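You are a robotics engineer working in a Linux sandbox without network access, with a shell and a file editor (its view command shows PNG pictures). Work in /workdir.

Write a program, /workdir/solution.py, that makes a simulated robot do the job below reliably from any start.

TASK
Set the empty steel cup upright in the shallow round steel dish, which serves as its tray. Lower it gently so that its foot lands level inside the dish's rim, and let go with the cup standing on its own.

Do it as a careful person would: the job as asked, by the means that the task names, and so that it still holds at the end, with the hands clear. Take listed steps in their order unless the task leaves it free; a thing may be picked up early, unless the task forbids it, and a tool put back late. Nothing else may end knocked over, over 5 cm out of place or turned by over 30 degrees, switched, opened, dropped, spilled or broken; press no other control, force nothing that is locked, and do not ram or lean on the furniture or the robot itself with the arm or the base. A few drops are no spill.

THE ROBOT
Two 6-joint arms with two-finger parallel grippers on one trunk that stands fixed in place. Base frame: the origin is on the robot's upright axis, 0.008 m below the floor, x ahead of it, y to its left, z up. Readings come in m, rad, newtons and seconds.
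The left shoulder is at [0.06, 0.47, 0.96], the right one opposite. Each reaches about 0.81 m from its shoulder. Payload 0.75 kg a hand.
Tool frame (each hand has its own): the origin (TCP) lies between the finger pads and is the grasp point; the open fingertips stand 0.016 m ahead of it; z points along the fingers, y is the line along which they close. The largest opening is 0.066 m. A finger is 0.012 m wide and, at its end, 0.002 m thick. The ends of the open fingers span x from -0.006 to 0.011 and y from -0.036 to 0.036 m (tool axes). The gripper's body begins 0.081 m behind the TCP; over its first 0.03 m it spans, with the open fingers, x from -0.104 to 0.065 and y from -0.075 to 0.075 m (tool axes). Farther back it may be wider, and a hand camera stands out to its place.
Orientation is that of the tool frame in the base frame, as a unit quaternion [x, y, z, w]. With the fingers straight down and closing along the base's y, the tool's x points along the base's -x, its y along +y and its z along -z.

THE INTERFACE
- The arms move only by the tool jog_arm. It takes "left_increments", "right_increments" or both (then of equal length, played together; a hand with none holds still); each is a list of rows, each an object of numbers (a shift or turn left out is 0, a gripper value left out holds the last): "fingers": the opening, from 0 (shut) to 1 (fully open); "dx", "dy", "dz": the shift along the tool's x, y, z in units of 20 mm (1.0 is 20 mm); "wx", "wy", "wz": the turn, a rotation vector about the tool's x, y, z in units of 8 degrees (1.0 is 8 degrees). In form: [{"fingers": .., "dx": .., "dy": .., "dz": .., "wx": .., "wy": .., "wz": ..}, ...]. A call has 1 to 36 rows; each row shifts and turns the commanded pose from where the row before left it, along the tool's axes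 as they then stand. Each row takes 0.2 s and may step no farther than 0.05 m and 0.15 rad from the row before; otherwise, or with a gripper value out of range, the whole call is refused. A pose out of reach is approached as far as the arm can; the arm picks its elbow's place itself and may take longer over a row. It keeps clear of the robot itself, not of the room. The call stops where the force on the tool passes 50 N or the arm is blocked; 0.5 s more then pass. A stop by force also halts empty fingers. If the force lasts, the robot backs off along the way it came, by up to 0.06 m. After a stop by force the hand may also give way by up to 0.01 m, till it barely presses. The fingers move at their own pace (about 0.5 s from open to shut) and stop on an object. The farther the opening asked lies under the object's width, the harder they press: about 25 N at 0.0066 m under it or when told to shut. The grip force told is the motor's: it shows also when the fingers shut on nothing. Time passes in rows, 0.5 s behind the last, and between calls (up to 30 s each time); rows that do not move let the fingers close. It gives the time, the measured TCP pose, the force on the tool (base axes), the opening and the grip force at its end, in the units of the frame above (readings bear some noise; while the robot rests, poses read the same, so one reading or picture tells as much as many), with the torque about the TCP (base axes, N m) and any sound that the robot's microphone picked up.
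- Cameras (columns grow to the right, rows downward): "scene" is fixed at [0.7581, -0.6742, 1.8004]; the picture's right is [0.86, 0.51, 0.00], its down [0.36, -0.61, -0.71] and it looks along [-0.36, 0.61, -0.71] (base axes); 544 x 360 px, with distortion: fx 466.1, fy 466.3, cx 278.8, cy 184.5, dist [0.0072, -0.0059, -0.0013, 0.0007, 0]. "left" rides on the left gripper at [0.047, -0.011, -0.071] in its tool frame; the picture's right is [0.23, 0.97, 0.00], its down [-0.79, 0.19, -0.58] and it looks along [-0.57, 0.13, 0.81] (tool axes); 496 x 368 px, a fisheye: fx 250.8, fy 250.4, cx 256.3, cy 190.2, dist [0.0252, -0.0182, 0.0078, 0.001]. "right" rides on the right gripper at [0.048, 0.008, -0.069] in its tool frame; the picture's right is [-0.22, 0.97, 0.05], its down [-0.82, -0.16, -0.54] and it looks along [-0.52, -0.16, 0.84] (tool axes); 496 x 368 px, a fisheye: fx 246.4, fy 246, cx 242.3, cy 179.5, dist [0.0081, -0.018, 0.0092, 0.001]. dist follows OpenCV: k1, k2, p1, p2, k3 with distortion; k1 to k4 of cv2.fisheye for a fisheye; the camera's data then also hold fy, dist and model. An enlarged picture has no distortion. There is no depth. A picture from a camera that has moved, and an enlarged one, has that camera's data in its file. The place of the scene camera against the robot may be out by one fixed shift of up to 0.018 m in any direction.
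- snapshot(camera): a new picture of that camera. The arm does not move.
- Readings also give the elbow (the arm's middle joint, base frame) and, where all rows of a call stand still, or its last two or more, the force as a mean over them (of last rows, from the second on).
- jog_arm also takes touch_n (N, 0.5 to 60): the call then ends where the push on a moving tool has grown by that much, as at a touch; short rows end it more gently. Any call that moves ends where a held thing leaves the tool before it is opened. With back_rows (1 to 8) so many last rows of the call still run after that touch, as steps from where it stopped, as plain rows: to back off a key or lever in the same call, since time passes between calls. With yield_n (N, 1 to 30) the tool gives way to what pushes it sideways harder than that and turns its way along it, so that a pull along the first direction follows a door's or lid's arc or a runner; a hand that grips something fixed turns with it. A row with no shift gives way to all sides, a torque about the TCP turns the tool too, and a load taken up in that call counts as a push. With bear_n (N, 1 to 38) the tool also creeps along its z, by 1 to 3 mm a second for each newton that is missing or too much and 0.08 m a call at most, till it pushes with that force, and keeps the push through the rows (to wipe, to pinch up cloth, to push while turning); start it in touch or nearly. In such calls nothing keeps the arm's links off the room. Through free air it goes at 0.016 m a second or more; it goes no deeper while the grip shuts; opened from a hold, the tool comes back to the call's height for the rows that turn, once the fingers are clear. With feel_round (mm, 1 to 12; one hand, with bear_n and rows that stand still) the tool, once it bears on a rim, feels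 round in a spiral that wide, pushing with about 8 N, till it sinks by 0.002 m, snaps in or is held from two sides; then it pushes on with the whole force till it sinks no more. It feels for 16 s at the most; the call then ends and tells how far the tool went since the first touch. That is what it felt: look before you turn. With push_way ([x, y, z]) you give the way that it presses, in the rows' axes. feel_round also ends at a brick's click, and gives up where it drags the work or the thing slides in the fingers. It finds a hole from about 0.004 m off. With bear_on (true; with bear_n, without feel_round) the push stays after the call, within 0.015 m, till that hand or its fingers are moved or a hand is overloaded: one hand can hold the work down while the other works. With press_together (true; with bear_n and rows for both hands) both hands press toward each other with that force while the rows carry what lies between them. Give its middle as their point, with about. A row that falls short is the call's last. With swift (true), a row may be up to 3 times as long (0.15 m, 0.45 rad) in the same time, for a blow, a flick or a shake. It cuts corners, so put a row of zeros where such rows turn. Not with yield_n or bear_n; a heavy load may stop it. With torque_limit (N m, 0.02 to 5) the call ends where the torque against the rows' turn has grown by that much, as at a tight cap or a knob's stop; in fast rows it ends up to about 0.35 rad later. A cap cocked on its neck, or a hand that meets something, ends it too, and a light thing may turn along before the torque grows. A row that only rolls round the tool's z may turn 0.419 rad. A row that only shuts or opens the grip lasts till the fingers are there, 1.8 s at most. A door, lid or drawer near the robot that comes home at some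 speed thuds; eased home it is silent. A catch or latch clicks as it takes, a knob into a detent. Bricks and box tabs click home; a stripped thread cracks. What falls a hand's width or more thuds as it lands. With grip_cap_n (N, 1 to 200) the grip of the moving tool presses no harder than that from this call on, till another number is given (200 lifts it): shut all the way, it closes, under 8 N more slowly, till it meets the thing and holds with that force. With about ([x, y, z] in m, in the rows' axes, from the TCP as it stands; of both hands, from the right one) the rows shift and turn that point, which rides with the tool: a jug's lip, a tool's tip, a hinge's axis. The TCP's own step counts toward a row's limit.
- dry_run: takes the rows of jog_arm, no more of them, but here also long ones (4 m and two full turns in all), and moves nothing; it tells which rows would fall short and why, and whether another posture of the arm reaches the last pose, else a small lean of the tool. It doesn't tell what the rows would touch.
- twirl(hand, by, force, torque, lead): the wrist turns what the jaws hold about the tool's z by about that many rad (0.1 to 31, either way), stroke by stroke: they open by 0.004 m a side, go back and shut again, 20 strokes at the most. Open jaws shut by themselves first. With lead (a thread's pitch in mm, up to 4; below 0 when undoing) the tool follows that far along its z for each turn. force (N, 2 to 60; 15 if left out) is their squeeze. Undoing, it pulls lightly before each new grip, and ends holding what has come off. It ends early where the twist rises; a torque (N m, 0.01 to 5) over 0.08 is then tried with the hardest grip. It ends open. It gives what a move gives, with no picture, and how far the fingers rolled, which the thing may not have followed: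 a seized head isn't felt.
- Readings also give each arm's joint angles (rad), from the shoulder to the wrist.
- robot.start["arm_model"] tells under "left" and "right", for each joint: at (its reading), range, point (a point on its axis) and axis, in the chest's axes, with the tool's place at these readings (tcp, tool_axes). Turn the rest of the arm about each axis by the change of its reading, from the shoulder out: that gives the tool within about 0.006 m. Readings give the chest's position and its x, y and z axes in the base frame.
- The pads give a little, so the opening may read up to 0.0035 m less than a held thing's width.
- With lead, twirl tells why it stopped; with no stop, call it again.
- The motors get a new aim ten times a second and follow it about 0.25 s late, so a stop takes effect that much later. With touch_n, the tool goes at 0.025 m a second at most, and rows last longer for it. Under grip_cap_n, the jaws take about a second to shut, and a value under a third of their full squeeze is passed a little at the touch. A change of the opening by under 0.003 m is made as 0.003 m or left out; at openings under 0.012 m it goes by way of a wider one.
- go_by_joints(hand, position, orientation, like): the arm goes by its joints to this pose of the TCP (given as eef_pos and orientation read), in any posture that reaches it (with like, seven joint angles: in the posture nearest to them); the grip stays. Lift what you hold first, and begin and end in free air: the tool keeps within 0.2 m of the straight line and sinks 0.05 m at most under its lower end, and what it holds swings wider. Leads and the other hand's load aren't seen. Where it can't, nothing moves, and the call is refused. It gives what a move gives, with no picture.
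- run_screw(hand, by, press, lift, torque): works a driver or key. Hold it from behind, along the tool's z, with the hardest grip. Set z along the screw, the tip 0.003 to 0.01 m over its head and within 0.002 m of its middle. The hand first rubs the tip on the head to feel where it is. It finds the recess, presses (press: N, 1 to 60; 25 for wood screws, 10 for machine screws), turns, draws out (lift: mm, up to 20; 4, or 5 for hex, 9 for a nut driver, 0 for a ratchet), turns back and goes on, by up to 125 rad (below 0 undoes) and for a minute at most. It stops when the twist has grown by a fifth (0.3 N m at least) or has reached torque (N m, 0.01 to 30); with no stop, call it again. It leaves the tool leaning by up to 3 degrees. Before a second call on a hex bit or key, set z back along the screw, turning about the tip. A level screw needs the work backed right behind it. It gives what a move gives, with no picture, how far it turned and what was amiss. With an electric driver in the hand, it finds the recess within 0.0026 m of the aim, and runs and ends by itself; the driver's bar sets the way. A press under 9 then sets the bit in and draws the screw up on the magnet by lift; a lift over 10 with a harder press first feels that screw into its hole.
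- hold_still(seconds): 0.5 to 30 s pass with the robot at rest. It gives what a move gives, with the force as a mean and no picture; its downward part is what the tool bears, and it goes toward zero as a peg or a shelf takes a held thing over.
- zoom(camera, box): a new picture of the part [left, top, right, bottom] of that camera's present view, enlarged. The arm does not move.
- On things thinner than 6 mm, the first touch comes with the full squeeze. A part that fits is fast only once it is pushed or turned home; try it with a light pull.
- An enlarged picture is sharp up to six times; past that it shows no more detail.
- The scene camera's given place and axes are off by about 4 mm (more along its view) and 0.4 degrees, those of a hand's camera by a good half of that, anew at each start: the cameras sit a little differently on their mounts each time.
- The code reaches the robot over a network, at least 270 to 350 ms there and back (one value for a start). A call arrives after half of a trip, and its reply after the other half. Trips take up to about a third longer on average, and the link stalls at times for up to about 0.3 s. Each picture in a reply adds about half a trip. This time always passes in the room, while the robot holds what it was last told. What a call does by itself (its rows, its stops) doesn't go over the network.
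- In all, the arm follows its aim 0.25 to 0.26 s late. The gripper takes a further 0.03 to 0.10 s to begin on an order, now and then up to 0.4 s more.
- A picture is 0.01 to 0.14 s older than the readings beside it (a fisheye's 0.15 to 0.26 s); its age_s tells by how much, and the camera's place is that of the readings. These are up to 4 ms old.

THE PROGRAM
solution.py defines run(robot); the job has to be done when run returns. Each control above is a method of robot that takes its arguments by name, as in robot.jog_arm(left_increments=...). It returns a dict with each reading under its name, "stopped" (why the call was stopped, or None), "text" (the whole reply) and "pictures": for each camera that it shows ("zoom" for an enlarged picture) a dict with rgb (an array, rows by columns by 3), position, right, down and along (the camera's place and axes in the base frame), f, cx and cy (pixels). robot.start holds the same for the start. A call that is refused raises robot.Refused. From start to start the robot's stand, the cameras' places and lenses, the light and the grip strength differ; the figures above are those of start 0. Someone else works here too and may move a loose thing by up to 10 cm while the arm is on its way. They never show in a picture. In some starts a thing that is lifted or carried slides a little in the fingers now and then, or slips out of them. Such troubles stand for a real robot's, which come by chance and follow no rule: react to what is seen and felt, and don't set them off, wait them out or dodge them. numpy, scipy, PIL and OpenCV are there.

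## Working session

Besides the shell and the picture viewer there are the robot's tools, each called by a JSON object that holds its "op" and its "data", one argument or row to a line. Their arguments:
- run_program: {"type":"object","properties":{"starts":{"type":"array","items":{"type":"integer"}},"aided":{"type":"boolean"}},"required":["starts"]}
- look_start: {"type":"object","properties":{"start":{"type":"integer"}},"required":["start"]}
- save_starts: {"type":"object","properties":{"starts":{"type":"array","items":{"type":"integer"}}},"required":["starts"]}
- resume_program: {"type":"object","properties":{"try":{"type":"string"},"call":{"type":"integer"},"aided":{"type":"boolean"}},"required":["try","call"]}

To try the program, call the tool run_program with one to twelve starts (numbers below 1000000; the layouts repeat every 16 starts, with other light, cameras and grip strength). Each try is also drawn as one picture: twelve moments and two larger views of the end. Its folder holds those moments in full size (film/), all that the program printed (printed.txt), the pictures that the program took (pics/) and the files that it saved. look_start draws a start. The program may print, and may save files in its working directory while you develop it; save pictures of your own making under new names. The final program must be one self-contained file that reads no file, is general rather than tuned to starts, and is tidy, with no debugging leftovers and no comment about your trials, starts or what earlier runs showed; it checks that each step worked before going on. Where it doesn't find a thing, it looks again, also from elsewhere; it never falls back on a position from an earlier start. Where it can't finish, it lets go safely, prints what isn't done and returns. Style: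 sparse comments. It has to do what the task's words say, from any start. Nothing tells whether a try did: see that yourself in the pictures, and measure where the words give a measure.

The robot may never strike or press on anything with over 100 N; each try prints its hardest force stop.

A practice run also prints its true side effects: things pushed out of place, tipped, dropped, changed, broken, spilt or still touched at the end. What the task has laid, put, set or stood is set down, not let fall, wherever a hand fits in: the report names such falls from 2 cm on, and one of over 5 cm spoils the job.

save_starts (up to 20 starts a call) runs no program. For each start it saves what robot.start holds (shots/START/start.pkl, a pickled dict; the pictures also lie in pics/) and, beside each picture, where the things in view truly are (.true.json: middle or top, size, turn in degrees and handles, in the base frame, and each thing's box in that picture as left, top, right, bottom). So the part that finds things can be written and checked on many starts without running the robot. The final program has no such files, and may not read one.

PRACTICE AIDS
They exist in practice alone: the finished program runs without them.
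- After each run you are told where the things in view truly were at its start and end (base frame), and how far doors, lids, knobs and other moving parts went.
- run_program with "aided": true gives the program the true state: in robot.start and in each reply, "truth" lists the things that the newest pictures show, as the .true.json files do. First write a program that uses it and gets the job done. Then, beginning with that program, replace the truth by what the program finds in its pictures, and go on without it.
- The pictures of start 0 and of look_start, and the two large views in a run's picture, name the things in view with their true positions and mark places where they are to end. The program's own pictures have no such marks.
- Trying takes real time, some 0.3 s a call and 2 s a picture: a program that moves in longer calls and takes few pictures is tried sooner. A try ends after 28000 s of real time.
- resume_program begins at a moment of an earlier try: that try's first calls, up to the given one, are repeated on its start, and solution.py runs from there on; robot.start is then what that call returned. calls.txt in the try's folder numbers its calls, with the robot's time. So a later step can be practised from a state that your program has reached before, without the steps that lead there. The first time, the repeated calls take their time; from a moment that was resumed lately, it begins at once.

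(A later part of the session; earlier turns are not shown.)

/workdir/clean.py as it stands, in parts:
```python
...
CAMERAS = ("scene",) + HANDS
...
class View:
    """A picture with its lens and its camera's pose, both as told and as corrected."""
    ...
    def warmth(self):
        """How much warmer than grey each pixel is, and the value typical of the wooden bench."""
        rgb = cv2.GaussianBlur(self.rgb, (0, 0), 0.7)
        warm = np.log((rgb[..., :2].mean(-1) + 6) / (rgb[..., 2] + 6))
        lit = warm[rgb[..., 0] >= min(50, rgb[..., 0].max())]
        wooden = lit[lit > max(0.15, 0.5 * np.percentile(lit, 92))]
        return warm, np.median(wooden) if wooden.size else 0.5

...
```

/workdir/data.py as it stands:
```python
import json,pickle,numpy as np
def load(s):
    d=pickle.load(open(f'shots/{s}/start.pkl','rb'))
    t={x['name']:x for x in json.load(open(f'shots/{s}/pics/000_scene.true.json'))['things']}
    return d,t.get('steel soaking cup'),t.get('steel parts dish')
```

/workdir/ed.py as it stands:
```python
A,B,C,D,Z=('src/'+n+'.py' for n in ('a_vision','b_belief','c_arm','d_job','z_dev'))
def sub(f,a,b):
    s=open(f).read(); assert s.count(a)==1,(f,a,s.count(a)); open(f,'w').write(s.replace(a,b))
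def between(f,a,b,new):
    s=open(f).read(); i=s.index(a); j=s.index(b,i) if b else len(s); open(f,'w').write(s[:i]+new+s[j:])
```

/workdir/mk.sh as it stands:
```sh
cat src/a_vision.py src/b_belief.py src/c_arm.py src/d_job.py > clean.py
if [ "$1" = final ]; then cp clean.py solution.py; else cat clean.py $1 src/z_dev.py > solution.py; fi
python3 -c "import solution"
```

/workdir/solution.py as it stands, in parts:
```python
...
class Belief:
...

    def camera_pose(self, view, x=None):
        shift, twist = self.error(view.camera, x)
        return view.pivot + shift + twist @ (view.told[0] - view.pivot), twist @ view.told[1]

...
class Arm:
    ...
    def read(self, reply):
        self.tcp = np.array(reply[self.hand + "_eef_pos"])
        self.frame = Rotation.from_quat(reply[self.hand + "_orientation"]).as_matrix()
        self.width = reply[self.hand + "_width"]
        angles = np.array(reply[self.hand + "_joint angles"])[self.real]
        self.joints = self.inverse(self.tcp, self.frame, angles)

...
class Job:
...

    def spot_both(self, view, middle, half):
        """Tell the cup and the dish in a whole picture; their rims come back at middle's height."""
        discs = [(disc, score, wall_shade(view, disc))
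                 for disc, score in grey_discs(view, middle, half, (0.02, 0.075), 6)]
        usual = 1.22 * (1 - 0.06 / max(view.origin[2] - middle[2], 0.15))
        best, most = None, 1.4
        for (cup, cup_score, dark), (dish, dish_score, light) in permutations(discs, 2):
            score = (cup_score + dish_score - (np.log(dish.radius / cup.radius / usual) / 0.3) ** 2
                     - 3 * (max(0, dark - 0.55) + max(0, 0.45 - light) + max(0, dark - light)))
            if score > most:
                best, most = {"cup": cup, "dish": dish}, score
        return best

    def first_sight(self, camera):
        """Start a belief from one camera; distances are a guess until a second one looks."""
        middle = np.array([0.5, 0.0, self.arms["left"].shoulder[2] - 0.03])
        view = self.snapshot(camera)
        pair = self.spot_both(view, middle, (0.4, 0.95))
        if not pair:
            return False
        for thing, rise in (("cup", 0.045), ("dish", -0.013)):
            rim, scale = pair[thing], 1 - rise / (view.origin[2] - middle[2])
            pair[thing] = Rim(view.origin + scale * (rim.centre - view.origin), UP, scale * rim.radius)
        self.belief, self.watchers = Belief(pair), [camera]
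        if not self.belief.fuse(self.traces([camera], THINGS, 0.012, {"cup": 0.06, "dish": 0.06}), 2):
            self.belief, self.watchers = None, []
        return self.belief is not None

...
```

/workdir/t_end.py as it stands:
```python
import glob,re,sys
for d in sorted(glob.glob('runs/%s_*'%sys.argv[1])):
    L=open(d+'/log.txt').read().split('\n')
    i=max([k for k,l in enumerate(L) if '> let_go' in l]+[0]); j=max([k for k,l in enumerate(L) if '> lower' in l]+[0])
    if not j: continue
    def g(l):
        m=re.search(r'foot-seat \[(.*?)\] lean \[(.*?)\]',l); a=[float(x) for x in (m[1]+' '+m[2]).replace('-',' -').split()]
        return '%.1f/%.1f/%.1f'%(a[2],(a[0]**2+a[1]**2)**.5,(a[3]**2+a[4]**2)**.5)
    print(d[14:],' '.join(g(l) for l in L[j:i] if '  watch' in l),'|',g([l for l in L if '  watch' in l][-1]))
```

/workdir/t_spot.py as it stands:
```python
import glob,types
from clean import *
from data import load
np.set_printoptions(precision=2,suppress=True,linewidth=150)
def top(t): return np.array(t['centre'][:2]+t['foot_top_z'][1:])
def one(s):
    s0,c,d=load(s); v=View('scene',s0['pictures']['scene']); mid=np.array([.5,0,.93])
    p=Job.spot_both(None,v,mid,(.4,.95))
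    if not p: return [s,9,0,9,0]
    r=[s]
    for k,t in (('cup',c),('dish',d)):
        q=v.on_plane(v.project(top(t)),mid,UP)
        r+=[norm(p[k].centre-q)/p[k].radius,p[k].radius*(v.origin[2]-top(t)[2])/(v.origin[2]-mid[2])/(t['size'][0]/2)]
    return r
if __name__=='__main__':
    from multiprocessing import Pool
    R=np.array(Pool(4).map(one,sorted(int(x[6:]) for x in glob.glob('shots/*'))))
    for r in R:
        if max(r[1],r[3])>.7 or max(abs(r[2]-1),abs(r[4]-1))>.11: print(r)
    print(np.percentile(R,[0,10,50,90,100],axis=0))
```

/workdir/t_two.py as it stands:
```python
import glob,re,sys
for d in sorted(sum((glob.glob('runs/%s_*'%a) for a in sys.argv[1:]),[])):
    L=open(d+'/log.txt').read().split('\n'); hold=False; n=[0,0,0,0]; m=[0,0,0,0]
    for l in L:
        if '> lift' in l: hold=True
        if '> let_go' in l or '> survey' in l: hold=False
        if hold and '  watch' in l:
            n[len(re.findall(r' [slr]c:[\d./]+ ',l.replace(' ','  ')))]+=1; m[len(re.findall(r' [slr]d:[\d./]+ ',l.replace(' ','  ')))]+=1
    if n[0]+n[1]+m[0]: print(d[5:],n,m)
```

{"op": "run_program", "data": {
  "starts": [81,92,93,94],
  "aided": true
}}

```text
start 81: the program ran to its end; ended at 155 s after 147 calls; force stops 0; side effects: none; picture: runs/033_start81/film.png
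truly, at the start (base frame, m): steel soaking cup middle [0.49, -0.116, 0.966], turned -75.0 degrees; steel parts dish middle [0.478, 0.04, 0.937], turned -104.0 degrees
truly, at the end (base frame, m): steel soaking cup middle [0.479, 0.04, 0.97], turned -79.0 degrees; steel parts dish middle [0.479, 0.041, 0.937], turned -104.0 degrees
truly, parts that move: screwdriver chuck turns from 0 (shut) to 360 (open) degrees: -0 at the start, -0 to -0 on the way, -0 at the end; torque setting sleeve turns from 0 (shut) to 1800 (open) degrees: 0 at the start, 0 to 0 on the way, 0 at the end; right bench drawer slides from 0 (shut) to 392 (open) mm: 0 at the start, 0 to 0 on the way, 0 at the end; left bench drawer slides from 0 (shut) to 392 (open) mm: 0 at the start, 0 to 0 on the way, 0 at the end
Looking again: the cup was moved.
The cup stands on its own in the dish.

start 92: the program ran to its end; ended at 148 s after 134 calls; force stops 0; side effects: none; picture: runs/033_start92/film.png
truly, at the start (base frame, m): steel soaking cup middle [0.352, -0.166, 0.895], turned -78.0 degrees; steel parts dish middle [0.353, -0.009, 0.869], turned -105.0 degrees; yellow pencil middle [0.578, -0.371, 0.864], turned 22.0 degrees; router bit holder middle [0.597, -0.012, 0.878], turned -16.0 degrees; red click pen middle [0.639, -0.364, 0.868], turned 166.0 degrees; sheet of notes middle [0.656, -0.393, 0.861], its own corners [[0.538, -0.272, 0.861], [0.509, -0.478, 0.861], [0.774, -0.514, 0.861], [0.802, -0.309, 0.861]], 100% lying open
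truly, at the end (base frame, m): steel soaking cup middle [0.355, -0.008, 0.898], turned -66.0 degrees; steel parts dish middle [0.353, -0.009, 0.869], turned -105.0 degrees; yellow pencil middle [0.578, -0.371, 0.864], turned 22.0 degrees
truly, parts that move: screwdriver chuck turns from 0 (shut) to 360 (open) degrees: -0 at the start, -0 to -0 on the way, -0 at the end; torque setting sleeve turns from 0 (shut) to 1800 (open) degrees: 0 at the start, 0 to 0 on the way, 0 at the end; right bench drawer slides from 0 (shut) to 364 (open) mm: 0 at the start, 0 to 0 on the way, 0 at the end
Looking again: the cup was moved.
The cup stands on its own in the dish.

start 93: the program ran to its end; ended at 148 s after 131 calls; force stops 0; side effects: none; picture: runs/033_start93/film.png
truly, at the start (base frame, m): steel soaking cup middle [0.39, -0.101, 0.858], turned -95.0 degrees; steel parts dish middle [0.354, 0.042, 0.83], turned -66.0 degrees; small bearing ring middle [0.653, 0.04, 0.831], turned to 0.1 degrees (shut 0.0, open 360.0); bearing screw middle [0.653, 0.038, 0.831], turned -107.0 degrees; round-over router bit middle [0.66, 0.063, 0.835], turned -107.0 degrees; knurled collet nut middle [0.661, 0.067, 0.836], turned to 0.0 degrees (shut 0.0, open 180.0); router bit holder middle [0.666, 0.083, 0.839], turned -107.0 degrees; two and a half millimeter hex bit middle [0.661, 0.003, 0.839], turned 115.0 degrees; bit extension middle [0.538, 0.381, 0.826], turned 48.0 degrees; yellow pencil middle [0.604, -0.269, 0.826], turned 58.0 degrees; screwdriver chuck middle [0.669, -0.014, 0.839], turned to -0.0 degrees (shut 0.0, open 360.0); torque setting sleeve middle [0.687, -0.053, 0.839], turned to 0.0 degrees (shut 0.0, open 1800.0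)
truly, at the end (base frame, m): steel soaking cup middle [0.356, 0.041, 0.862], turned -91.0 degrees; steel parts dish middle [0.354, 0.042, 0.83], turned -66.0 degrees; bit extension middle [0.538, 0.381, 0.826], turned 48.0 degrees; yellow pencil middle [0.604, -0.269, 0.826], turned 58.0 degrees; small star screw middle [0.5, 0.49, 0.838], turned -128.0 degrees
truly, parts that move: small bearing ring turns from 0 (shut) to 360 (open) degrees: 0.1 at the start, 0.1 to 0.1 on the way, 0.1 at the end; knurled collet nut turns from 0 (shut) to 180 (open) degrees: 0 at the start, 0 to 0 on the way, 0 at the end; screwdriver chuck turns from 0 (shut) to 360 (open) degrees: -0 at the start, -0 to -0 on the way, -0 at the end; torque setting sleeve turns from 0 (shut) to 1800 (open) degrees: 0 at the start, 0 to 0 on the way, 0 at the end; right bench drawer slides from 0 (shut) to 350 (open) mm: 0 at the start, 0 to 0 on the way, 0 at the end; case lid turns from 0 (shut) to 180 (open) degrees: 180 at the start, 180 to 180 on the way, 180 at the end; left bench drawer slides from 0 (shut) to 350 (open) mm: 0 at the start, 0 to 0 on the way, 0 at the end; bench vise jaw slides from 0 (shut) to 74 (open) mm: 0 at the start, 0 to 0 on the way, 0 at the end
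The cup stands on its own in the dish.

start 94: the program ran to its end; ended at 114 s after 113 calls; force stops 0; side effects: none; picture: runs/033_start94/film.png
truly, at the start (base frame, m): steel soaking cup middle [0.372, -0.156, 0.888], turned -83.0 degrees; steel parts dish middle [0.389, -0.019, 0.86], turned -101.0 degrees; yellow pencil middle [0.593, -0.362, 0.855], turned 33.0 degrees; router bit holder middle [0.616, -0.046, 0.866], turned -78.0 degrees; red click pen middle [0.652, -0.354, 0.858], turned 167.0 degrees; sheet of notes middle [0.669, -0.383, 0.852], its own corners [[0.553, -0.265, 0.852], [0.526, -0.466, 0.852], [0.786, -0.5, 0.852], [0.812, -0.299, 0.851]], 100% lying open; torque setting sleeve middle [0.704, -0.153, 0.868], turned to 0.0 degrees (shut 0.0, open 1800.0); torque screwdriver middle [0.724, -0.215, 0.868], turned 108.0 degrees; square drive adapter middle [0.753, 0.145, 0.869], turned -76.0 degrees; ground bar board middle [0.623, -0.575, 0.869], turned -92.0 degrees; bit extension middle [0.764, 0.085, 0.869], turned 13.0 degrees
truly, at the end (base frame, m): steel soaking cup middle [0.389, -0.022, 0.892], turned -66.0 degrees; steel parts dish middle [0.389, -0.02, 0.86], turned -101.0 degrees
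truly, parts that move: torque setting sleeve turns from 0 (shut) to 1800 (open) degrees: 0 at the start, 0 to 0 on the way, 0 at the end; knurled collet nut turns from 0 (shut) to 180 (open) degrees: 0 at the start, 0 to 0 on the way, 0 at the end; screwdriver chuck turns from 0 (shut) to 360 (open) degrees: -0 at the start, -0 to -0 on the way, -0 at the end; right bench drawer slides from 0 (shut) to 357 (open) mm: 0 at the start, 0 to 0 on the way, 0 at the end; small bearing ring turns from 0 (shut) to 360 (open) degrees: 0 at the start, 0 to 0 on the way, 0 at the end
The cup stands on its own in the dish.
```

```bash
cd /workdir && python3 summ.py | cut -c1-200; sh mk.sh; cat > t_ext.py <<'E'
from clean import *
from data import load
F={}
for s in range(95,180):
    s0,c,d=load(s)
    for cam in CAMERAS:
        v=View(cam,s0['pictures'][cam]); w,t=v.warmth(); m=(w>.7*t)&(v.rgb[...,0]>30)
        g=v.rgb[...,1]; n=np.median(np.abs(g-cv2.GaussianBlur(g,(0,0),1))[m])
        for k,x in (('warm',t),('bright',np.median(v.rgb[...,0][m])),('noise',n)): F.setdefault((k,cam=='scene'),[]).append((round(float(x),2),s))
for k,L in F.items(): L.sort(); print(k,L[:4],L[-4:])
E
python3 t_ext.py
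```

```text
033_start81 ['147', '151.3'] ['right 1 [40.  0.]'] err 2.3 lift [' tilt 3/0'] land ['[ 0 -1 34] tilt 0/0'] end [ 0 -1 33] tilt 0/0 dishmoves 1 rej 0
      39 > regain cup
      44 !! pick_up Retry the cup was moved
033_start92 ['134', '143.8'] ['right 1 [25.  0.]'] err 7.6 lift [' tilt 2/0'] land ['[ 0 0 29] tilt 0/0'] end [ 2 1 29] tilt 0/0 dishmoves 0 rej 0
      30 > regain cup
      35 !! pick_up Retry the cup was moved
033_start93 ['131', '144.0'] ['left -1 [30.  0.]'] err 3.1 lift [' tilt 5/0'] land ['[ 0 1 32] tilt 0/0'] end [ 2 -1 32] tilt 0/0 dishmoves 0 rej 1
033_start94 ['113', '110.0'] ['left -1 [40. 15.]'] err 4.2 lift [' tilt 1/0'] land ['[-1 -1 32] tilt 0/0'] end [ 0 -2 32] tilt 0/0 dishmoves 1 rej 1
('warm', True) [(0.36, 134), (0.38, 143), (0.38, 153), (0.39, 148)] [(1.24, 115), (1.26, 131), (1.28, 105), (1.75, 104)]
('bright', True) [(99.0, 102), (105.0, 122), (110.0, 138), (111.0, 106)] [(209.0, 133), (218.0, 161), (229.0, 121), (234.0, 118)]
('noise', True) [(0.88, 154), (0.92, 122), (0.92, 134), (0.95, 120)] [(1.93, 143), (1.93, 155), (1.98, 95), (2.14, 121)]
('warm', False) [(0.34, 143), (0.41, 99), (0.44, 128), (0.45, 164)] [(1.22, 104), (1.22, 105), (1.31, 115), (1.32, 171)]
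('bright', False) [(89.0, 159), (93.0, 150), (96.0, 102), (105.0, 165)] [(209.0, 121), (214.0, 161), (231.0, 161), (241.0, 121)]
('noise', False) [(0.6, 142), (0.61, 122), (0.62, 141), (0.63, 98)] [(1.69, 161), (1.73, 173), (1.74, 118), (1.78, 104)]
```

{"op": "run_program", "data": {
  "starts": [102,104,118,121,122,134,143,148,159,161,171,99],
  "aided": true
}}

```text
start 102: the program ran to its end; ended at 143 s after 129 calls; force stops 0; side effects: none; picture: runs/034_start102/film.png
truly, at the start (base frame, m): steel soaking cup middle [0.551, -0.133, 1.01], turned -111.0 degrees; steel parts dish middle [0.572, 0.047, 0.98], turned -78.0 degrees; long ground wire middle [0.633, -0.712, 0.973], turned -179.0 degrees; medium ground wire middle [0.645, -0.681, 0.973], turned 177.0 degrees
truly, at the end (base frame, m): steel soaking cup middle [0.57, 0.046, 1.015], turned -82.0 degrees; steel parts dish middle [0.572, 0.047, 0.98], turned -78.0 degrees
truly, parts that move: torque setting sleeve turns from 0 (shut) to 1800 (open) degrees: 0 at the start, 0 to 0 on the way, 0 at the end; pen button slides from 0 (shut) to 5 (open) mm: -0 at the start, -0 to -0 on the way, -0 at the end; screwdriver chuck turns from 0 (shut) to 360 (open) degrees: -0 at the start, -0 to -0 on the way, -0 at the end; right bench drawer slides from 0 (shut) to 410 (open) mm: 0 at the start, 0 to 0 on the way, 0 at the end
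The cup stands on its own in the dish.

start 104: the program ran to its end; ended at 98 s after 98 calls; force stops 0; side effects: none; picture: runs/034_start104/film.png
truly, at the start (base frame, m): steel soaking cup middle [0.348, -0.113, 0.966], turned -73.0 degrees; steel parts dish middle [0.336, 0.049, 0.936], turned -108.0 degrees; yellow pencil middle [0.57, -0.342, 0.93], turned 12.0 degrees; router bit holder middle [0.601, -0.025, 0.943], turned -52.0 degrees; knurled collet nut middle [0.613, -0.04, 0.943], turned to 0.0 degrees (shut 0.0, open 180.0); round-over router bit middle [0.616, -0.043, 0.943], turned -52.0 degrees; red click pen middle [0.635, -0.333, 0.934], turned 167.0 degrees; screwdriver chuck middle [0.678, -0.068, 0.945], turned to -0.0 degrees (shut 0.0, open 360.0); torque setting sleeve middle [0.693, -0.114, 0.945], turned to 0.0 degrees (shut 0.0, open 1800.0); sheet of notes middle [0.653, -0.365, 0.927], its own corners [[0.527, -0.236, 0.927], [0.497, -0.455, 0.927], [0.78, -0.494, 0.927], [0.81, -0.275, 0.927]], 100% lying open; torque screwdriver middle [0.714, -0.182, 0.945], turned 108.0 degrees
truly, at the end (base frame, m): steel soaking cup middle [0.336, 0.051, 0.97], turned -60.0 degrees; steel parts dish middle [0.336, 0.049, 0.936], turned -108.0 degrees; large flange bolt middle [0.532, 0.47, 0.945], turned -80.0 degrees
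truly, parts that move: knurled collet nut turns from 0 (shut) to 180 (open) degrees: 0 at the start, 0 to 0 on the way, 0 at the end; screwdriver chuck turns from 0 (shut) to 360 (open) degrees: -0 at the start, -0 to -0 on the way, -0 at the end; torque setting sleeve turns from 0 (shut) to 1800 (open) degrees: 0 at the start, 0 to 0 on the way, 0 at the end; small bearing ring turns from 0 (shut) to 360 (open) degrees: 0 at the start, 0 to 0 on the way, 0 at the end; right bench drawer slides from 0 (shut) to 390 (open) mm: 0 at the start, 0 to 0 on the way, 0 at the end; left bench drawer slides from 0 (shut) to 390 (open) mm: 0 at the start, 0 to 0 on the way, 0 at the end
The cup stands on its own in the dish.

start 118: the program ran to its end; ended at 160 s after 141 calls; force stops 0; side effects: none; picture: runs/034_start118/film.png
truly, at the start (base frame, m): steel soaking cup middle [0.551, -0.133, 1.01], turned -111.0 degrees; steel parts dish middle [0.572, 0.046, 0.98], turned -78.0 degrees
truly, at the end (base frame, m): steel soaking cup middle [0.574, 0.047, 1.015], turned -96.0 degrees; steel parts dish middle [0.572, 0.046, 0.98], turned -78.0 degrees
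truly, parts that move: torque setting sleeve turns from 0 (shut) to 1800 (open) degrees: 0 at the start, 0 to 0 on the way, 0 at the end; right bench drawer slides from 0 (shut) to 410 (open) mm: 0 at the start, 0 to 0 on the way, 0 at the end; screwdriver chuck turns from 0 (shut) to 360 (open) degrees: -0 at the start, -0 to -0 on the way, -0 at the end; knurled collet nut turns from 0 (shut) to 180 (open) degrees: 0 at the start, 0 to 0 on the way, 0 at the end
The cup stands on its own in the dish.

start 121: the program ran to its end; ended at 95 s after 86 calls; force stops 0; side effects: none; picture: runs/034_start121/film.png
truly, at the start (base frame, m): steel soaking cup middle [0.508, -0.204, 0.999], turned -101.0 degrees; steel parts dish middle [0.522, -0.023, 0.97], turned -109.0 degrees
truly, at the end (base frame, m): steel soaking cup middle [0.522, -0.024, 1.003], turned -91.0 degrees; steel parts dish middle [0.522, -0.023, 0.97], turned -109.0 degrees
truly, parts that move: screwdriver chuck turns from 0 (shut) to 360 (open) degrees: -0 at the start, -0 to -0 on the way, -0 at the end; torque setting sleeve turns from 0 (shut) to 1800 (open) degrees: 0 at the start, 0 to 0 on the way, 0 at the end; knurled collet nut turns from 0 (shut) to 180 (open) degrees: 0 at the start, 0 to 0 on the way, 0 at the end; pen button slides from 0 (shut) to 5 (open) mm: -0 at the start, -0 to -0 on the way, -0 at the end; right bench drawer slides from 0 (shut) to 408 (open) mm: 0 at the start, 0 to 0 on the way, 0 at the end; left bench drawer slides from 0 (shut) to 408 (open) mm: 42.8 at the start, 42.8 to 42.8 on the way, 42.8 at the end
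The cup stands on its own in the dish.

start 122: the program ran to its end; ended at 108 s after 107 calls; force stops 0; side effects: none; picture: runs/034_start122/film.png
truly, at the start (base frame, m): steel soaking cup middle [0.384, -0.154, 0.896], turned -100.0 degrees; steel parts dish middle [0.405, -0.016, 0.868], turned -90.0 degrees; router bit holder middle [0.633, -0.104, 0.877], turned -33.0 degrees; knurled collet nut middle [0.648, -0.114, 0.874], turned to 0.0 degrees (shut 0.0, open 180.0); yellow pencil middle [0.584, -0.393, 0.863], turned 21.0 degrees; round-over router bit middle [0.652, -0.116, 0.874], turned -33.0 degrees
truly, at the end (base frame, m): steel soaking cup middle [0.406, -0.016, 0.9], turned -83.0 degrees; steel parts dish middle [0.405, -0.016, 0.868], turned -90.0 degrees; router bit holder middle [0.633, -0.104, 0.877], turned -33.0 degrees; yellow pencil middle [0.584, -0.393, 0.863], turned 21.0 degrees; knurled collet nut middle [0.648, -0.114, 0.874], turned to 0.0 degrees (shut 0.0, open 180.0); round-over router bit middle [0.652, -0.116, 0.874], turned -33.0 degrees
truly, parts that move: knurled collet nut turns from 0 (shut) to 180 (open) degrees: 0 at the start, 0 to 0 on the way, 0 at the end; small bearing ring turns from 0 (shut) to 360 (open) degrees: 0.1 at the start, 0.1 to 0.1 on the way, 0.1 at the end; pen button slides from 0 (shut) to 5 (open) mm: -0 at the start, -0 to -0 on the way, -0 at the end; screwdriver chuck turns from 0 (shut) to 360 (open) degrees: 0 at the start, 0 to 0 on the way, 0 at the end; torque setting sleeve turns from 0 (shut) to 1800 (open) degrees: 0 at the start, 0 to 0 on the way, 0 at the end; right bench drawer slides from 0 (shut) to 365 (open) mm: 25.3 at the start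, 25.3 to 25.3 on the way, 25.3 at the end; left bench drawer slides from 0 (shut) to 365 (open) mm: 0 at the start, 0 to 0 on the way, 0 at the end
Looking again: something was moved.
The cup stands on its own in the dish.

start 134: the program ran to its end; ended at 150 s after 141 calls; force stops 0; side effects: none; picture: runs/034_start134/film.png
truly, at the start (base frame, m): steel soaking cup middle [0.551, -0.133, 1.01], turned -111.0 degrees; steel parts dish middle [0.572, 0.047, 0.98], turned -78.0 degrees; long ground wire middle [0.633, -0.712, 0.973], turned -179.0 degrees; medium ground wire middle [0.645, -0.681, 0.973], turned 177.0 degrees; short ground wire middle [0.656, -0.65, 0.973], turned 174.0 degrees
truly, at the end (base frame, m): steel soaking cup middle [0.571, 0.045, 1.015], turned -78.0 degrees; steel parts dish middle [0.572, 0.047, 0.98], turned -78.0 degrees
truly, parts that move: torque setting sleeve turns from 0 (shut) to 1800 (open) degrees: 0 at the start, 0 to 0 on the way, 0 at the end; right bench drawer slides from 0 (shut) to 410 (open) mm: 0 at the start, 0 to 0 on the way, 0 at the end; pen button slides from 0 (shut) to 5 (open) mm: -0 at the start, -0 to -0 on the way, -0 at the end; screwdriver chuck turns from 0 (shut) to 360 (open) degrees: -0 at the start, -0 to -0 on the way, -0 at the end; knurled collet nut turns from 0 (shut) to 180 (open) degrees: 0 at the start, 0 to 0 on the way, 0 at the end; left bench drawer slides from 0 (shut) to 410 (open) mm: 0 at the start, 0 to 0 on the way, 0 at the end
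The cup stands on its own in the dish.

start 143: the program ran to its end; ended at 100 s after 91 calls; force stops 0; side effects: none; picture: runs/034_start143/film.png
truly, at the start (base frame, m): steel soaking cup middle [0.368, -0.186, 0.867], turned -73.0 degrees; steel parts dish middle [0.387, -0.033, 0.84], turned -81.0 degrees; size zero cross bit middle [0.312, 0.047, 0.834], turned -178.0 degrees; yellow pencil middle [0.574, -0.386, 0.835], turned 38.0 degrees; pen button middle [0.63, -0.317, 0.836], slid to -0.0 (shut 0.0, open 0.005); red click pen middle [0.633, -0.379, 0.838], turned 167.0 degrees; sheet of notes middle [0.649, -0.408, 0.832], its own corners [[0.536, -0.288, 0.832], [0.505, -0.488, 0.832], [0.763, -0.528, 0.832], [0.794, -0.329, 0.831]], 100% lying open; router bit holder middle [0.629, -0.039, 0.846], turned -35.0 degrees; round-over router bit middle [0.646, -0.052, 0.846], turned -35.0 degrees; torque screwdriver middle [0.708, -0.243, 0.848], turned 107.0 degrees; torque setting sleeve middle [0.689, -0.181, 0.848], turned to 0.0 degrees (shut 0.0, open 1800.0); short ground wire middle [0.506, -0.628, 0.833], turned 178.0 degrees; medium ground wire middle [0.498, -0.655, 0.833], turned -178.0 degrees; long ground wire middle [0.49, -0.683, 0.833], turned -175.0 degrees; ground bar board middle [0.636, -0.626, 0.849], turned -51.0 degrees; precautions leaflet middle [0.744, 0.153, 0.849], its own corners [[0.698, 0.116, 0.852], [0.794, 0.125, 0.843], [0.788, 0.19, 0.843], [0.692, 0.181, 0.854]], 100% lying open
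truly, at the end (base frame, m): steel soaking cup middle [0.388, -0.031, 0.871], turned -58.0 degrees; steel parts dish middle [0.387, -0.033, 0.84], turned -81.0 degrees; size zero cross bit middle [0.312, 0.047, 0.834], turned -178.0 degrees; yellow pencil middle [0.574, -0.386, 0.835], turned 38.0 degrees
truly, parts that move: pen button slides from 0 (shut) to 5 (open) mm: -0 at the start, -0 to -0 on the way, -0 at the end; torque setting sleeve turns from 0 (shut) to 1800 (open) degrees: 0 at the start, 0 to 0 on the way, 0 at the end; screwdriver chuck turns from 0 (shut) to 360 (open) degrees: -0 at the start, -0 to -0 on the way, -0 at the end
The cup stands on its own in the dish.

start 148: the program ran to its end; ended at 117 s after 121 calls; force stops 0; side effects: none; picture: runs/034_start148/film.png
truly, at the start (base frame, m): steel soaking cup middle [0.449, 0.437, 0.996], turned -93.0 degrees; steel parts dish middle [0.418, 0.609, 0.968], turned -100.0 degrees; log card middle [0.645, -0.278, 0.959], turned -81.0 degrees
truly, at the end (base frame, m): steel soaking cup middle [0.419, 0.609, 1.0], turned -61.0 degrees; steel parts dish middle [0.418, 0.609, 0.968], turned -100.0 degrees
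truly, parts that move: knurled collet nut turns from 0 (shut) to 180 (open) degrees: 0 at the start, 0 to 0 on the way, 0 at the end; screwdriver chuck turns from 0 (shut) to 360 (open) degrees: -0 at the start, -0 to -0 on the way, -0 at the end; torque setting sleeve turns from 0 (shut) to 1800 (open) degrees: 0 at the start, 0 to 0 on the way, 0 at the end; right bench drawer slides from 0 (shut) to 403 (open) mm: 66.7 at the start, 66.7 to 66.7 on the way, 66.7 at the end; left bench drawer slides from 0 (shut) to 403 (open) mm: 40.4 at the start, 40.4 to 40.4 on the way, 40.4 at the end
Looking again: the cup was moved.
The cup stands on its own in the dish.

start 159: the program ran to its end; ended at 127 s after 127 calls; force stops 0; side effects: none; picture: runs/034_start159/film.png
truly, at the start (base frame, m): steel soaking cup middle [0.368, -0.186, 0.867], turned -73.0 degrees; steel parts dish middle [0.387, -0.033, 0.84], turned -81.0 degrees; size zero cross bit middle [0.502, 0.05, 0.834], turned 89.0 degrees; router bit holder middle [0.629, -0.039, 0.846], turned -35.0 degrees; yellow pencil middle [0.574, -0.386, 0.835], turned 38.0 degrees; knurled collet nut middle [0.643, -0.05, 0.846], turned to 0.0 degrees (shut 0.0, open 180.0); round-over router bit middle [0.646, -0.052, 0.846], turned -35.0 degrees; red click pen middle [0.633, -0.379, 0.838], turned 167.0 degrees; sheet of notes middle [0.649, -0.409, 0.832], its own corners [[0.536, -0.289, 0.832], [0.505, -0.488, 0.832], [0.762, -0.528, 0.832], [0.794, -0.329, 0.831]], 100% lying open; short ground wire middle [0.505, -0.628, 0.833], turned 178.0 degrees; medium ground wire middle [0.498, -0.655, 0.833], turned -178.0 degrees; long ground wire middle [0.49, -0.684, 0.833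], turned -175.0 degrees; precautions leaflet middle [0.743, 0.153, 0.849], its own corners [[0.698, 0.116, 0.852], [0.794, 0.125, 0.843], [0.788, 0.19, 0.843], [0.692, 0.181, 0.854]], 100% lying open; torque screwdriver middle [0.708, -0.243, 0.848], turned 107.0 degrees; ground bar board middle [0.636, -0.627, 0.849], turned -51.0 degrees
truly, at the end (base frame, m): steel soaking cup middle [0.389, -0.033, 0.871], turned -37.0 degrees; steel parts dish middle [0.387, -0.033, 0.84], turned -81.0 degrees; yellow pencil middle [0.574, -0.386, 0.835], turned 38.0 degrees; size zero cross bit middle [0.502, 0.05, 0.834], turned 89.0 degrees
truly, parts that move: knurled collet nut turns from 0 (shut) to 180 (open) degrees: 0 at the start, 0 to 0 on the way, 0 at the end; screwdriver chuck turns from 0 (shut) to 360 (open) degrees: -0 at the start, -0 to -0 on the way, -0 at the end; torque setting sleeve turns from 0 (shut) to 1800 (open) degrees: 0 at the start, 0 to 0 on the way, 0 at the end; pen button slides from 0 (shut) to 5 (open) mm: -0 at the start, -0 to -0 on the way, -0 at the end; left bench drawer slides from 0 (shut) to 355 (open) mm: 30.5 at the start, 30.5 to 30.5 on the way, 30.5 at the end
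Looking again: the cup was moved.
The cup stands on its own in the dish.

start 161: the program ran to its end; ended at 88 s after 78 calls; force stops 0; side effects: none; picture: runs/034_start161/film.png
truly, at the start (base frame, m): steel soaking cup middle [0.49, -0.116, 0.966], turned -75.0 degrees; steel parts dish middle [0.478, 0.04, 0.937], turned -104.0 degrees
truly, at the end (base frame, m): steel soaking cup middle [0.48, 0.039, 0.97], turned -68.0 degrees; steel parts dish middle [0.478, 0.041, 0.937], turned -104.0 degrees
truly, parts that move: screwdriver chuck turns from 0 (shut) to 360 (open) degrees: -0 at the start, -0 to -0 on the way, -0 at the end; torque setting sleeve turns from 0 (shut) to 1800 (open) degrees: 0 at the start, 0 to 0 on the way, 0 at the end; right bench drawer slides from 0 (shut) to 392 (open) mm: 0 at the start, 0 to 0 on the way, 0 at the end
The cup stands on its own in the dish.

start 171: the program ran to its end; ended at 96 s after 89 calls; force stops 0; side effects: none; picture: runs/034_start171/film.png
truly, at the start (base frame, m): steel soaking cup middle [0.358, -0.131, 0.876], turned -78.0 degrees; steel parts dish middle [0.341, 0.025, 0.85], turned -98.0 degrees; yellow pencil middle [0.59, -0.301, 0.846], turned 51.0 degrees; round-over router bit middle [0.606, -0.025, 0.856], turned -118.0 degrees; knurled collet nut middle [0.608, -0.022, 0.857], turned to 0.0 degrees (shut 0.0, open 180.0); router bit holder middle [0.616, -0.007, 0.859], turned -118.0 degrees; red click pen middle [0.648, -0.288, 0.849], turned 177.0 degrees; screwdriver chuck middle [0.662, -0.045, 0.859], turned to -0.0 degrees (shut 0.0, open 360.0); torque setting sleeve middle [0.68, -0.085, 0.859], turned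 to 0.0 degrees (shut 0.0, open 1800.0); sheet of notes middle [0.667, -0.315, 0.843], its own corners [[0.541, -0.21, 0.843], [0.534, -0.411, 0.843], [0.793, -0.42, 0.843], [0.801, -0.219, 0.843]], 100% lying open; precautions leaflet middle [0.651, 0.208, 0.86], its own corners [[0.619, 0.159, 0.864], [0.708, 0.196, 0.854], [0.683, 0.256, 0.854], [0.594, 0.219, 0.865]], 100% lying open; torque screwdriver middle [0.705, -0.144, 0.859], turned 114.0 degrees
truly, at the end (base frame, m): steel soaking cup middle [0.342, 0.025, 0.88], turned -62.0 degrees; steel parts dish middle [0.341, 0.025, 0.85], turned -98.0 degrees; yellow pencil middle [0.59, -0.301, 0.846], turned 51.0 degrees
truly, parts that move: knurled collet nut turns from 0 (shut) to 180 (open) degrees: 0 at the start, 0 to 0 on the way, 0 at the end; screwdriver chuck turns from 0 (shut) to 360 (open) degrees: -0 at the start, -0 to -0 on the way, -0 at the end; torque setting sleeve turns from 0 (shut) to 1800 (open) degrees: 0 at the start, 0 to 0 on the way, 0 at the end; right bench drawer slides from 0 (shut) to 354 (open) mm: 0 at the start, 0 to 0 on the way, 0 at the end; pen button slides from 0 (shut) to 5 (open) mm: -0 at the start, -0 to -0 on the way, -0 at the end; case latch turns from 0 (shut) to 80 (open) degrees: 56.5 at the start, 56.5 to 56.5 on the way, 56.5 at the end; case lid turns from 0 (shut) to 180 (open) degrees: 180 at the start, 180 to 180 on the way, 180 at the end
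The cup stands on its own in the dish.

start 99: the program ran to its end; ended at 117 s after 113 calls; force stops 0; side effects: none; picture: runs/034_start99/film.png
truly, at the start (base frame, m): steel soaking cup middle [0.393, -0.066, 0.868], turned -69.0 degrees; steel parts dish middle [0.384, 0.082, 0.84], turned -87.0 degrees; precautions leaflet middle [0.581, 0.218, 0.843], its own corners [[0.617, 0.173, 0.854], [0.606, 0.269, 0.854], [0.545, 0.262, 0.831], [0.556, 0.166, 0.831]], 99% lying open; router bit holder middle [0.649, 0.132, 0.848], turned -70.0 degrees; round-over router bit middle [0.656, 0.112, 0.844], turned -70.0 degrees; case lid middle [0.666, 0.26, 0.837], turned to 180.0 degrees (shut 0.0, open 180.0); yellow pencil middle [0.609, -0.26, 0.834], turned 47.0 degrees
truly, at the end (base frame, m): steel soaking cup middle [0.387, 0.085, 0.872], turned -59.0 degrees; steel parts dish middle [0.385, 0.084, 0.84], turned -87.0 degrees; yellow pencil middle [0.609, -0.26, 0.834], turned 47.0 degrees
truly, parts that move: case lid turns from 0 (shut) to 180 (open) degrees: 180 at the start, 180 to 180 on the way, 180 at the end; torque setting sleeve turns from 0 (shut) to 1800 (open) degrees: 0 at the start, 0 to 0 on the way, 0 at the end; right bench drawer slides from 0 (shut) to 353 (open) mm: 0 at the start, 0 to 0 on the way, 0 at the end; screwdriver chuck turns from 0 (shut) to 360 (open) degrees: -0 at the start, -0 to -0 on the way, -0 at the end; knurled collet nut turns from 0 (shut) to 180 (open) degrees: 0 at the start, 0 to 0 on the way, 0 at the end; left bench drawer slides from 0 (shut) to 353 (open) mm: 0 at the start, 0 to 0 on the way, 0 at the end
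Looking again: the cup was moved.
The cup stands on its own in the dish.
```

```bash
cd /workdir && python3 summ.py | sed 's/lift.*land/land/' | cut -c1-190; python3 t_end.py 034; python3 t_two.py 026 033 034
```

```text
034_start102 ['129', '138.9'] ['right -1 [35. 15.]', 'left -1 [47.5  0. ]'] err 1.8 land ['[-81 -80 31] tilt 0/0', '[-2 -1 35] tilt 0/0'] end [-2 -1 35] tilt 0/0 dishmoves 0 rej 0
034_start104 ['98', '94.3'] ['left -1 [37.5  0. ]'] err 2.5 land ['[ 0 1 34] tilt 0/0'] end [ 0 2 34] tilt 0/0 dishmoves 0 rej 0
034_start118 ['141', '155.5'] ['right 1 [ 35. -15.]', 'left -1 [50.  0.]'] err 1.8 land ['[-80 -88 31] tilt 0/0', '[ 1 1 35] tilt 1/0'] end [ 2 1 35] tilt 0/0 dishmoves 0 rej 0
034_start121 ['86', '90.3'] ['right -1 [40.  0.]'] err 2.1 land ['[-1 1 34] tilt 1/0'] end [ 0 -1 33] tilt 0/0 dishmoves 0 rej 0
034_start122 ['107', '103.8'] ['right 1 [30.  0.]'] err 1.6 land ['[ 0 -1 34] tilt 0/0'] end [ 1 0 32] tilt 0/0 dishmoves 0 rej 0
      26 > regain cup
      31 !! pick_up Retry something was moved
034_start134 ['141', '146.1'] ['right 1 [ 35. -15.]', 'left -1 [50. 15.]'] err 1.8 land ['[-80 -87 31] tilt 1/0', '[-1 -1 35] tilt 0/0'] end [-1 -2 35] tilt 0/0 dishmoves 0 rej 0
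034_start143 ['91', '96.1'] ['right -1 [27.5 15. ]'] err 1.7 land ['[ 1 0 31] tilt 0/0'] end [ 1 2 31] tilt 0/0 dishmoves 0 rej 0
034_start148 ['121', '113.5'] ['left -1 [10. 15.]'] err 2.9 land ['[ 0 0 33] tilt 0/0'] end [ 1 0 32] tilt 0/0 dishmoves 0 rej 0
      38 > regain cup
      46 !! pick_up Retry the cup was moved
034_start159 ['127', '122.8'] ['right -1 [32.5 15. ]'] err 2.9 land ['[ 1 0 32] tilt 1/0'] end [ 2 0 31] tilt 0/0 dishmoves 0 rej 0
      39 > regain cup
      44 !! pick_up Retry the cup was moved
034_start161 ['78', '83.9'] ['right 1 [ 40. -15.]'] err 2.1 land ['[ 2 -1 34] tilt 0/0'] end [ 2 -2 33] tilt 0/0 dishmoves 1 rej 0
034_start171 ['89', '91.7'] ['right -1 [35.  0.]'] err 1.2 land ['[ 0 0 30] tilt 1/0'] end [ 1 0 30] tilt 0/0 dishmoves 0 rej 0
034_start99 ['113', '113.1'] ['right 1 [27.5  0. ]'] err 2.4 land ['[ 1 0 33] tilt 1/0'] end [ 2 1 32] tilt 0/0 dishmoves 1 rej 0
      31 > regain cup
      36 !! pick_up Retry the cup was moved
102 15.9/1.3/0.1 2.8/1.7/0.4 -0.8/2.0/0.0 -0.6/1.6/0.1 | -1.0/1.8/0.4
104 14.5/0.3/0.4 5.2/2.0/0.5 1.1/1.9/0.1 1.1/2.6/0.5 4.6/1.1/0.3 0.8/1.5/0.3 0.9/1.9/0.3 | 0.1/1.6/0.1
118 12.7/1.1/0.4 4.0/1.4/0.6 1.9/1.6/1.0 4.1/2.4/0.2 4.9/0.4/0.2 0.6/0.9/0.2 -0.1/1.4/0.4 -0.2/1.9/0.1 | -0.4/2.1/0.3
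121 8.5/0.6/0.4 -0.0/1.1/0.2 -0.2/0.7/0.1 | -0.5/1.1/0.3
122 12.5/0.5/0.5 4.7/0.6/0.3 0.9/0.5/0.1 0.4/0.3/0.1 | -1.4/0.4/0.3
134 10.3/1.8/0.1 3.8/0.4/0.1 2.8/1.2/0.1 -0.0/1.3/0.5 1.2/1.4/0.4 -0.7/0.7/0.1 -0.7/1.5/0.4 | -1.2/1.4/0.2
143 11.6/0.9/0.1 5.0/0.4/0.2 2.2/1.4/0.2 -0.1/0.8/0.1 -0.1/2.1/0.2 | -0.8/1.8/0.1
148 12.3/1.0/0.1 4.6/1.0/0.1 4.9/0.5/1.0 -0.4/1.0/0.4 -1.4/0.5/0.2 -1.6/0.9/0.1 | -1.8/0.4/0.3
159 11.0/0.9/0.2 5.9/1.6/0.3 1.1/1.1/0.3 0.6/1.5/0.4 | 0.0/1.7/0.2
161 13.4/2.4/0.2 6.8/1.1/0.1 -0.4/2.0/0.1 -0.3/1.9/0.3 | -0.7/1.8/0.2
171 13.2/0.9/0.3 2.1/1.0/0.4 0.8/1.2/0.4 -0.1/1.4/0.6 -0.0/1.9/0.5 | -1.0/1.4/0.2
99 11.1/1.1/0.4 3.5/1.3/0.3 1.2/1.5/0.5 1.2/1.3/0.4 1.2/1.9/0.1 | -0.3/2.2/0.4
026_start80 [0, 0, 16, 0] [5, 1, 10, 0]
026_start86 [0, 0, 17, 0] [5, 3, 9, 0]
026_start91 [0, 1, 11, 0] [1, 2, 9, 0]
034_start102 [0, 0, 13, 0] [5, 2, 6, 0]
034_start118 [0, 0, 17, 0] [5, 2, 10, 0]
034_start134 [0, 0, 16, 0] [5, 2, 9, 0]
```

```bash
cd /workdir && sh mk.sh final && python3 - <<'E'
import ast,re,collections
src=open('solution.py').read(); t=ast.parse(src)
names=collections.Counter(re.findall(r'[A-Za-z_]\w*',src))
defs=[n.name for n in ast.walk(t) if isinstance(n,(ast.FunctionDef,ast.ClassDef))]
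defs+=[a.asname or a.name for n in ast.walk(t) if isinstance(n,(ast.Import,ast.ImportFrom)) for a in n.names]
defs+=[n.attr for n in ast.walk(t) if isinstance(n,ast.Attribute) and isinstance(n.ctx,ast.Store)]
defs+=[n.id for n in ast.walk(t) if isinstance(n,ast.Name) and isinstance(n.ctx,ast.Store)]
print('once:',{d for d in defs if names[d]<2})
for f in ast.walk(t):
    if isinstance(f,ast.FunctionDef):
        st={n.id for n in ast.walk(f) if isinstance(n,ast.Name) and isinstance(n.ctx,ast.Store)}|{a.arg for a in f.args.args}
        ld={n.id for n in ast.walk(f) if isinstance(n,ast.Name) and isinstance(n.ctx,ast.Load)}
        if st-ld-{'_'}: print('unused in',f.name,st-ld-{'_'})
print(len(src.split('\n')),'lines, longest',max(map(len,src.split('\n'))))
E
grep -nE "open\(|pickle|truth|print\(|#" solution.py
```

```text
once: set()
unused in spot_both {'self'}
1183 lines, longest 112
21:# Proportions, in rim radii of the thing itself.
78:# ---------------------------------------------------------------- pictures
165:    # Squared complex gradients give an edge's direction whichever side is the brighter.
205:    if thing == "cup":  # a thin bright line
207:    else:  # steel gives way to wood
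229:    # In the expected rim's plane the true one is a conic close to the unit circle.
275:# ---------------------------------------------------------------- estimation
344:                # From afar only the middles are matched. Rim points share their errors.
370:# ---------------------------------------------------------------- arms
395:    # The inner finger spans a chord that grows with tilt and depth; on a long one the cup pivots.
424:    PLAY = np.array([0.003, 0.018, 0.0075, 0.002, 0.0025, 0.002])  # half the joints' friction play
438:        self.lead = np.zeros(6)  # commanded minus measured joint angles
439:        self.flank = np.zeros(6)  # on which side of its play each joint is driven
575:# ---------------------------------------------------------------- the job
577:CARRY_GAP = 0.012  # between the carried cup's foot and the dish's rim
591:        self.watchers = []  # cameras at rest, with their errors worked out
592:        self.witnesses = set()  # those that showed the cup at the last look
593:        self.poor_eyes = []  # places from which a hand's camera failed to make out the things
595:        self.stand = None  # a free place for the cup on the bench
633:    # ---- looking
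787:        if not pinned:  # a cup that leans on the dish may tip it and hide it
813:        aim = np.arctan2(-axes[0, 2], axes[2, 2]) - np.radians(17)  # just past the fingertips
891:    # ---- moving
1054:        # The scene camera alone cannot tell how high the cup hangs.
1170:                print(f"Looking again: {trouble}.")
1180:        print("The cup stands on its own in the dish.")
1182:        print(f"Not done: the cup is not seen to stand in the dish; {reason}.")
```

```bash
cd /workdir && cat > e.py <<'E'
from ed import *
import textwrap
s=open(D).read(); i=s.index("    def spot_both"); j=s.index("    def first_sight")
body=textwrap.dedent(s[i:j]).replace("self, view","view").rstrip()+"\n"
open(D,'w').write((s[:i]+s[j:]).replace("self.spot_both","spot_both"))
open(A,'a').write("\n\n"+body)
E
python3 e.py && sed -i 's/Job.spot_both(None,/spot_both(/' t_spot.py && sh mk.sh final && grep -n "spot_both" solution.py
```

```text
275:def spot_both(view, middle, half):
715:        pair = spot_both(view, middle, (0.4, 0.95))
845:            pair = spot_both(view, (self.cup.centre + self.dish.centre) / 2, (0.3, 0.35)) or {}
```

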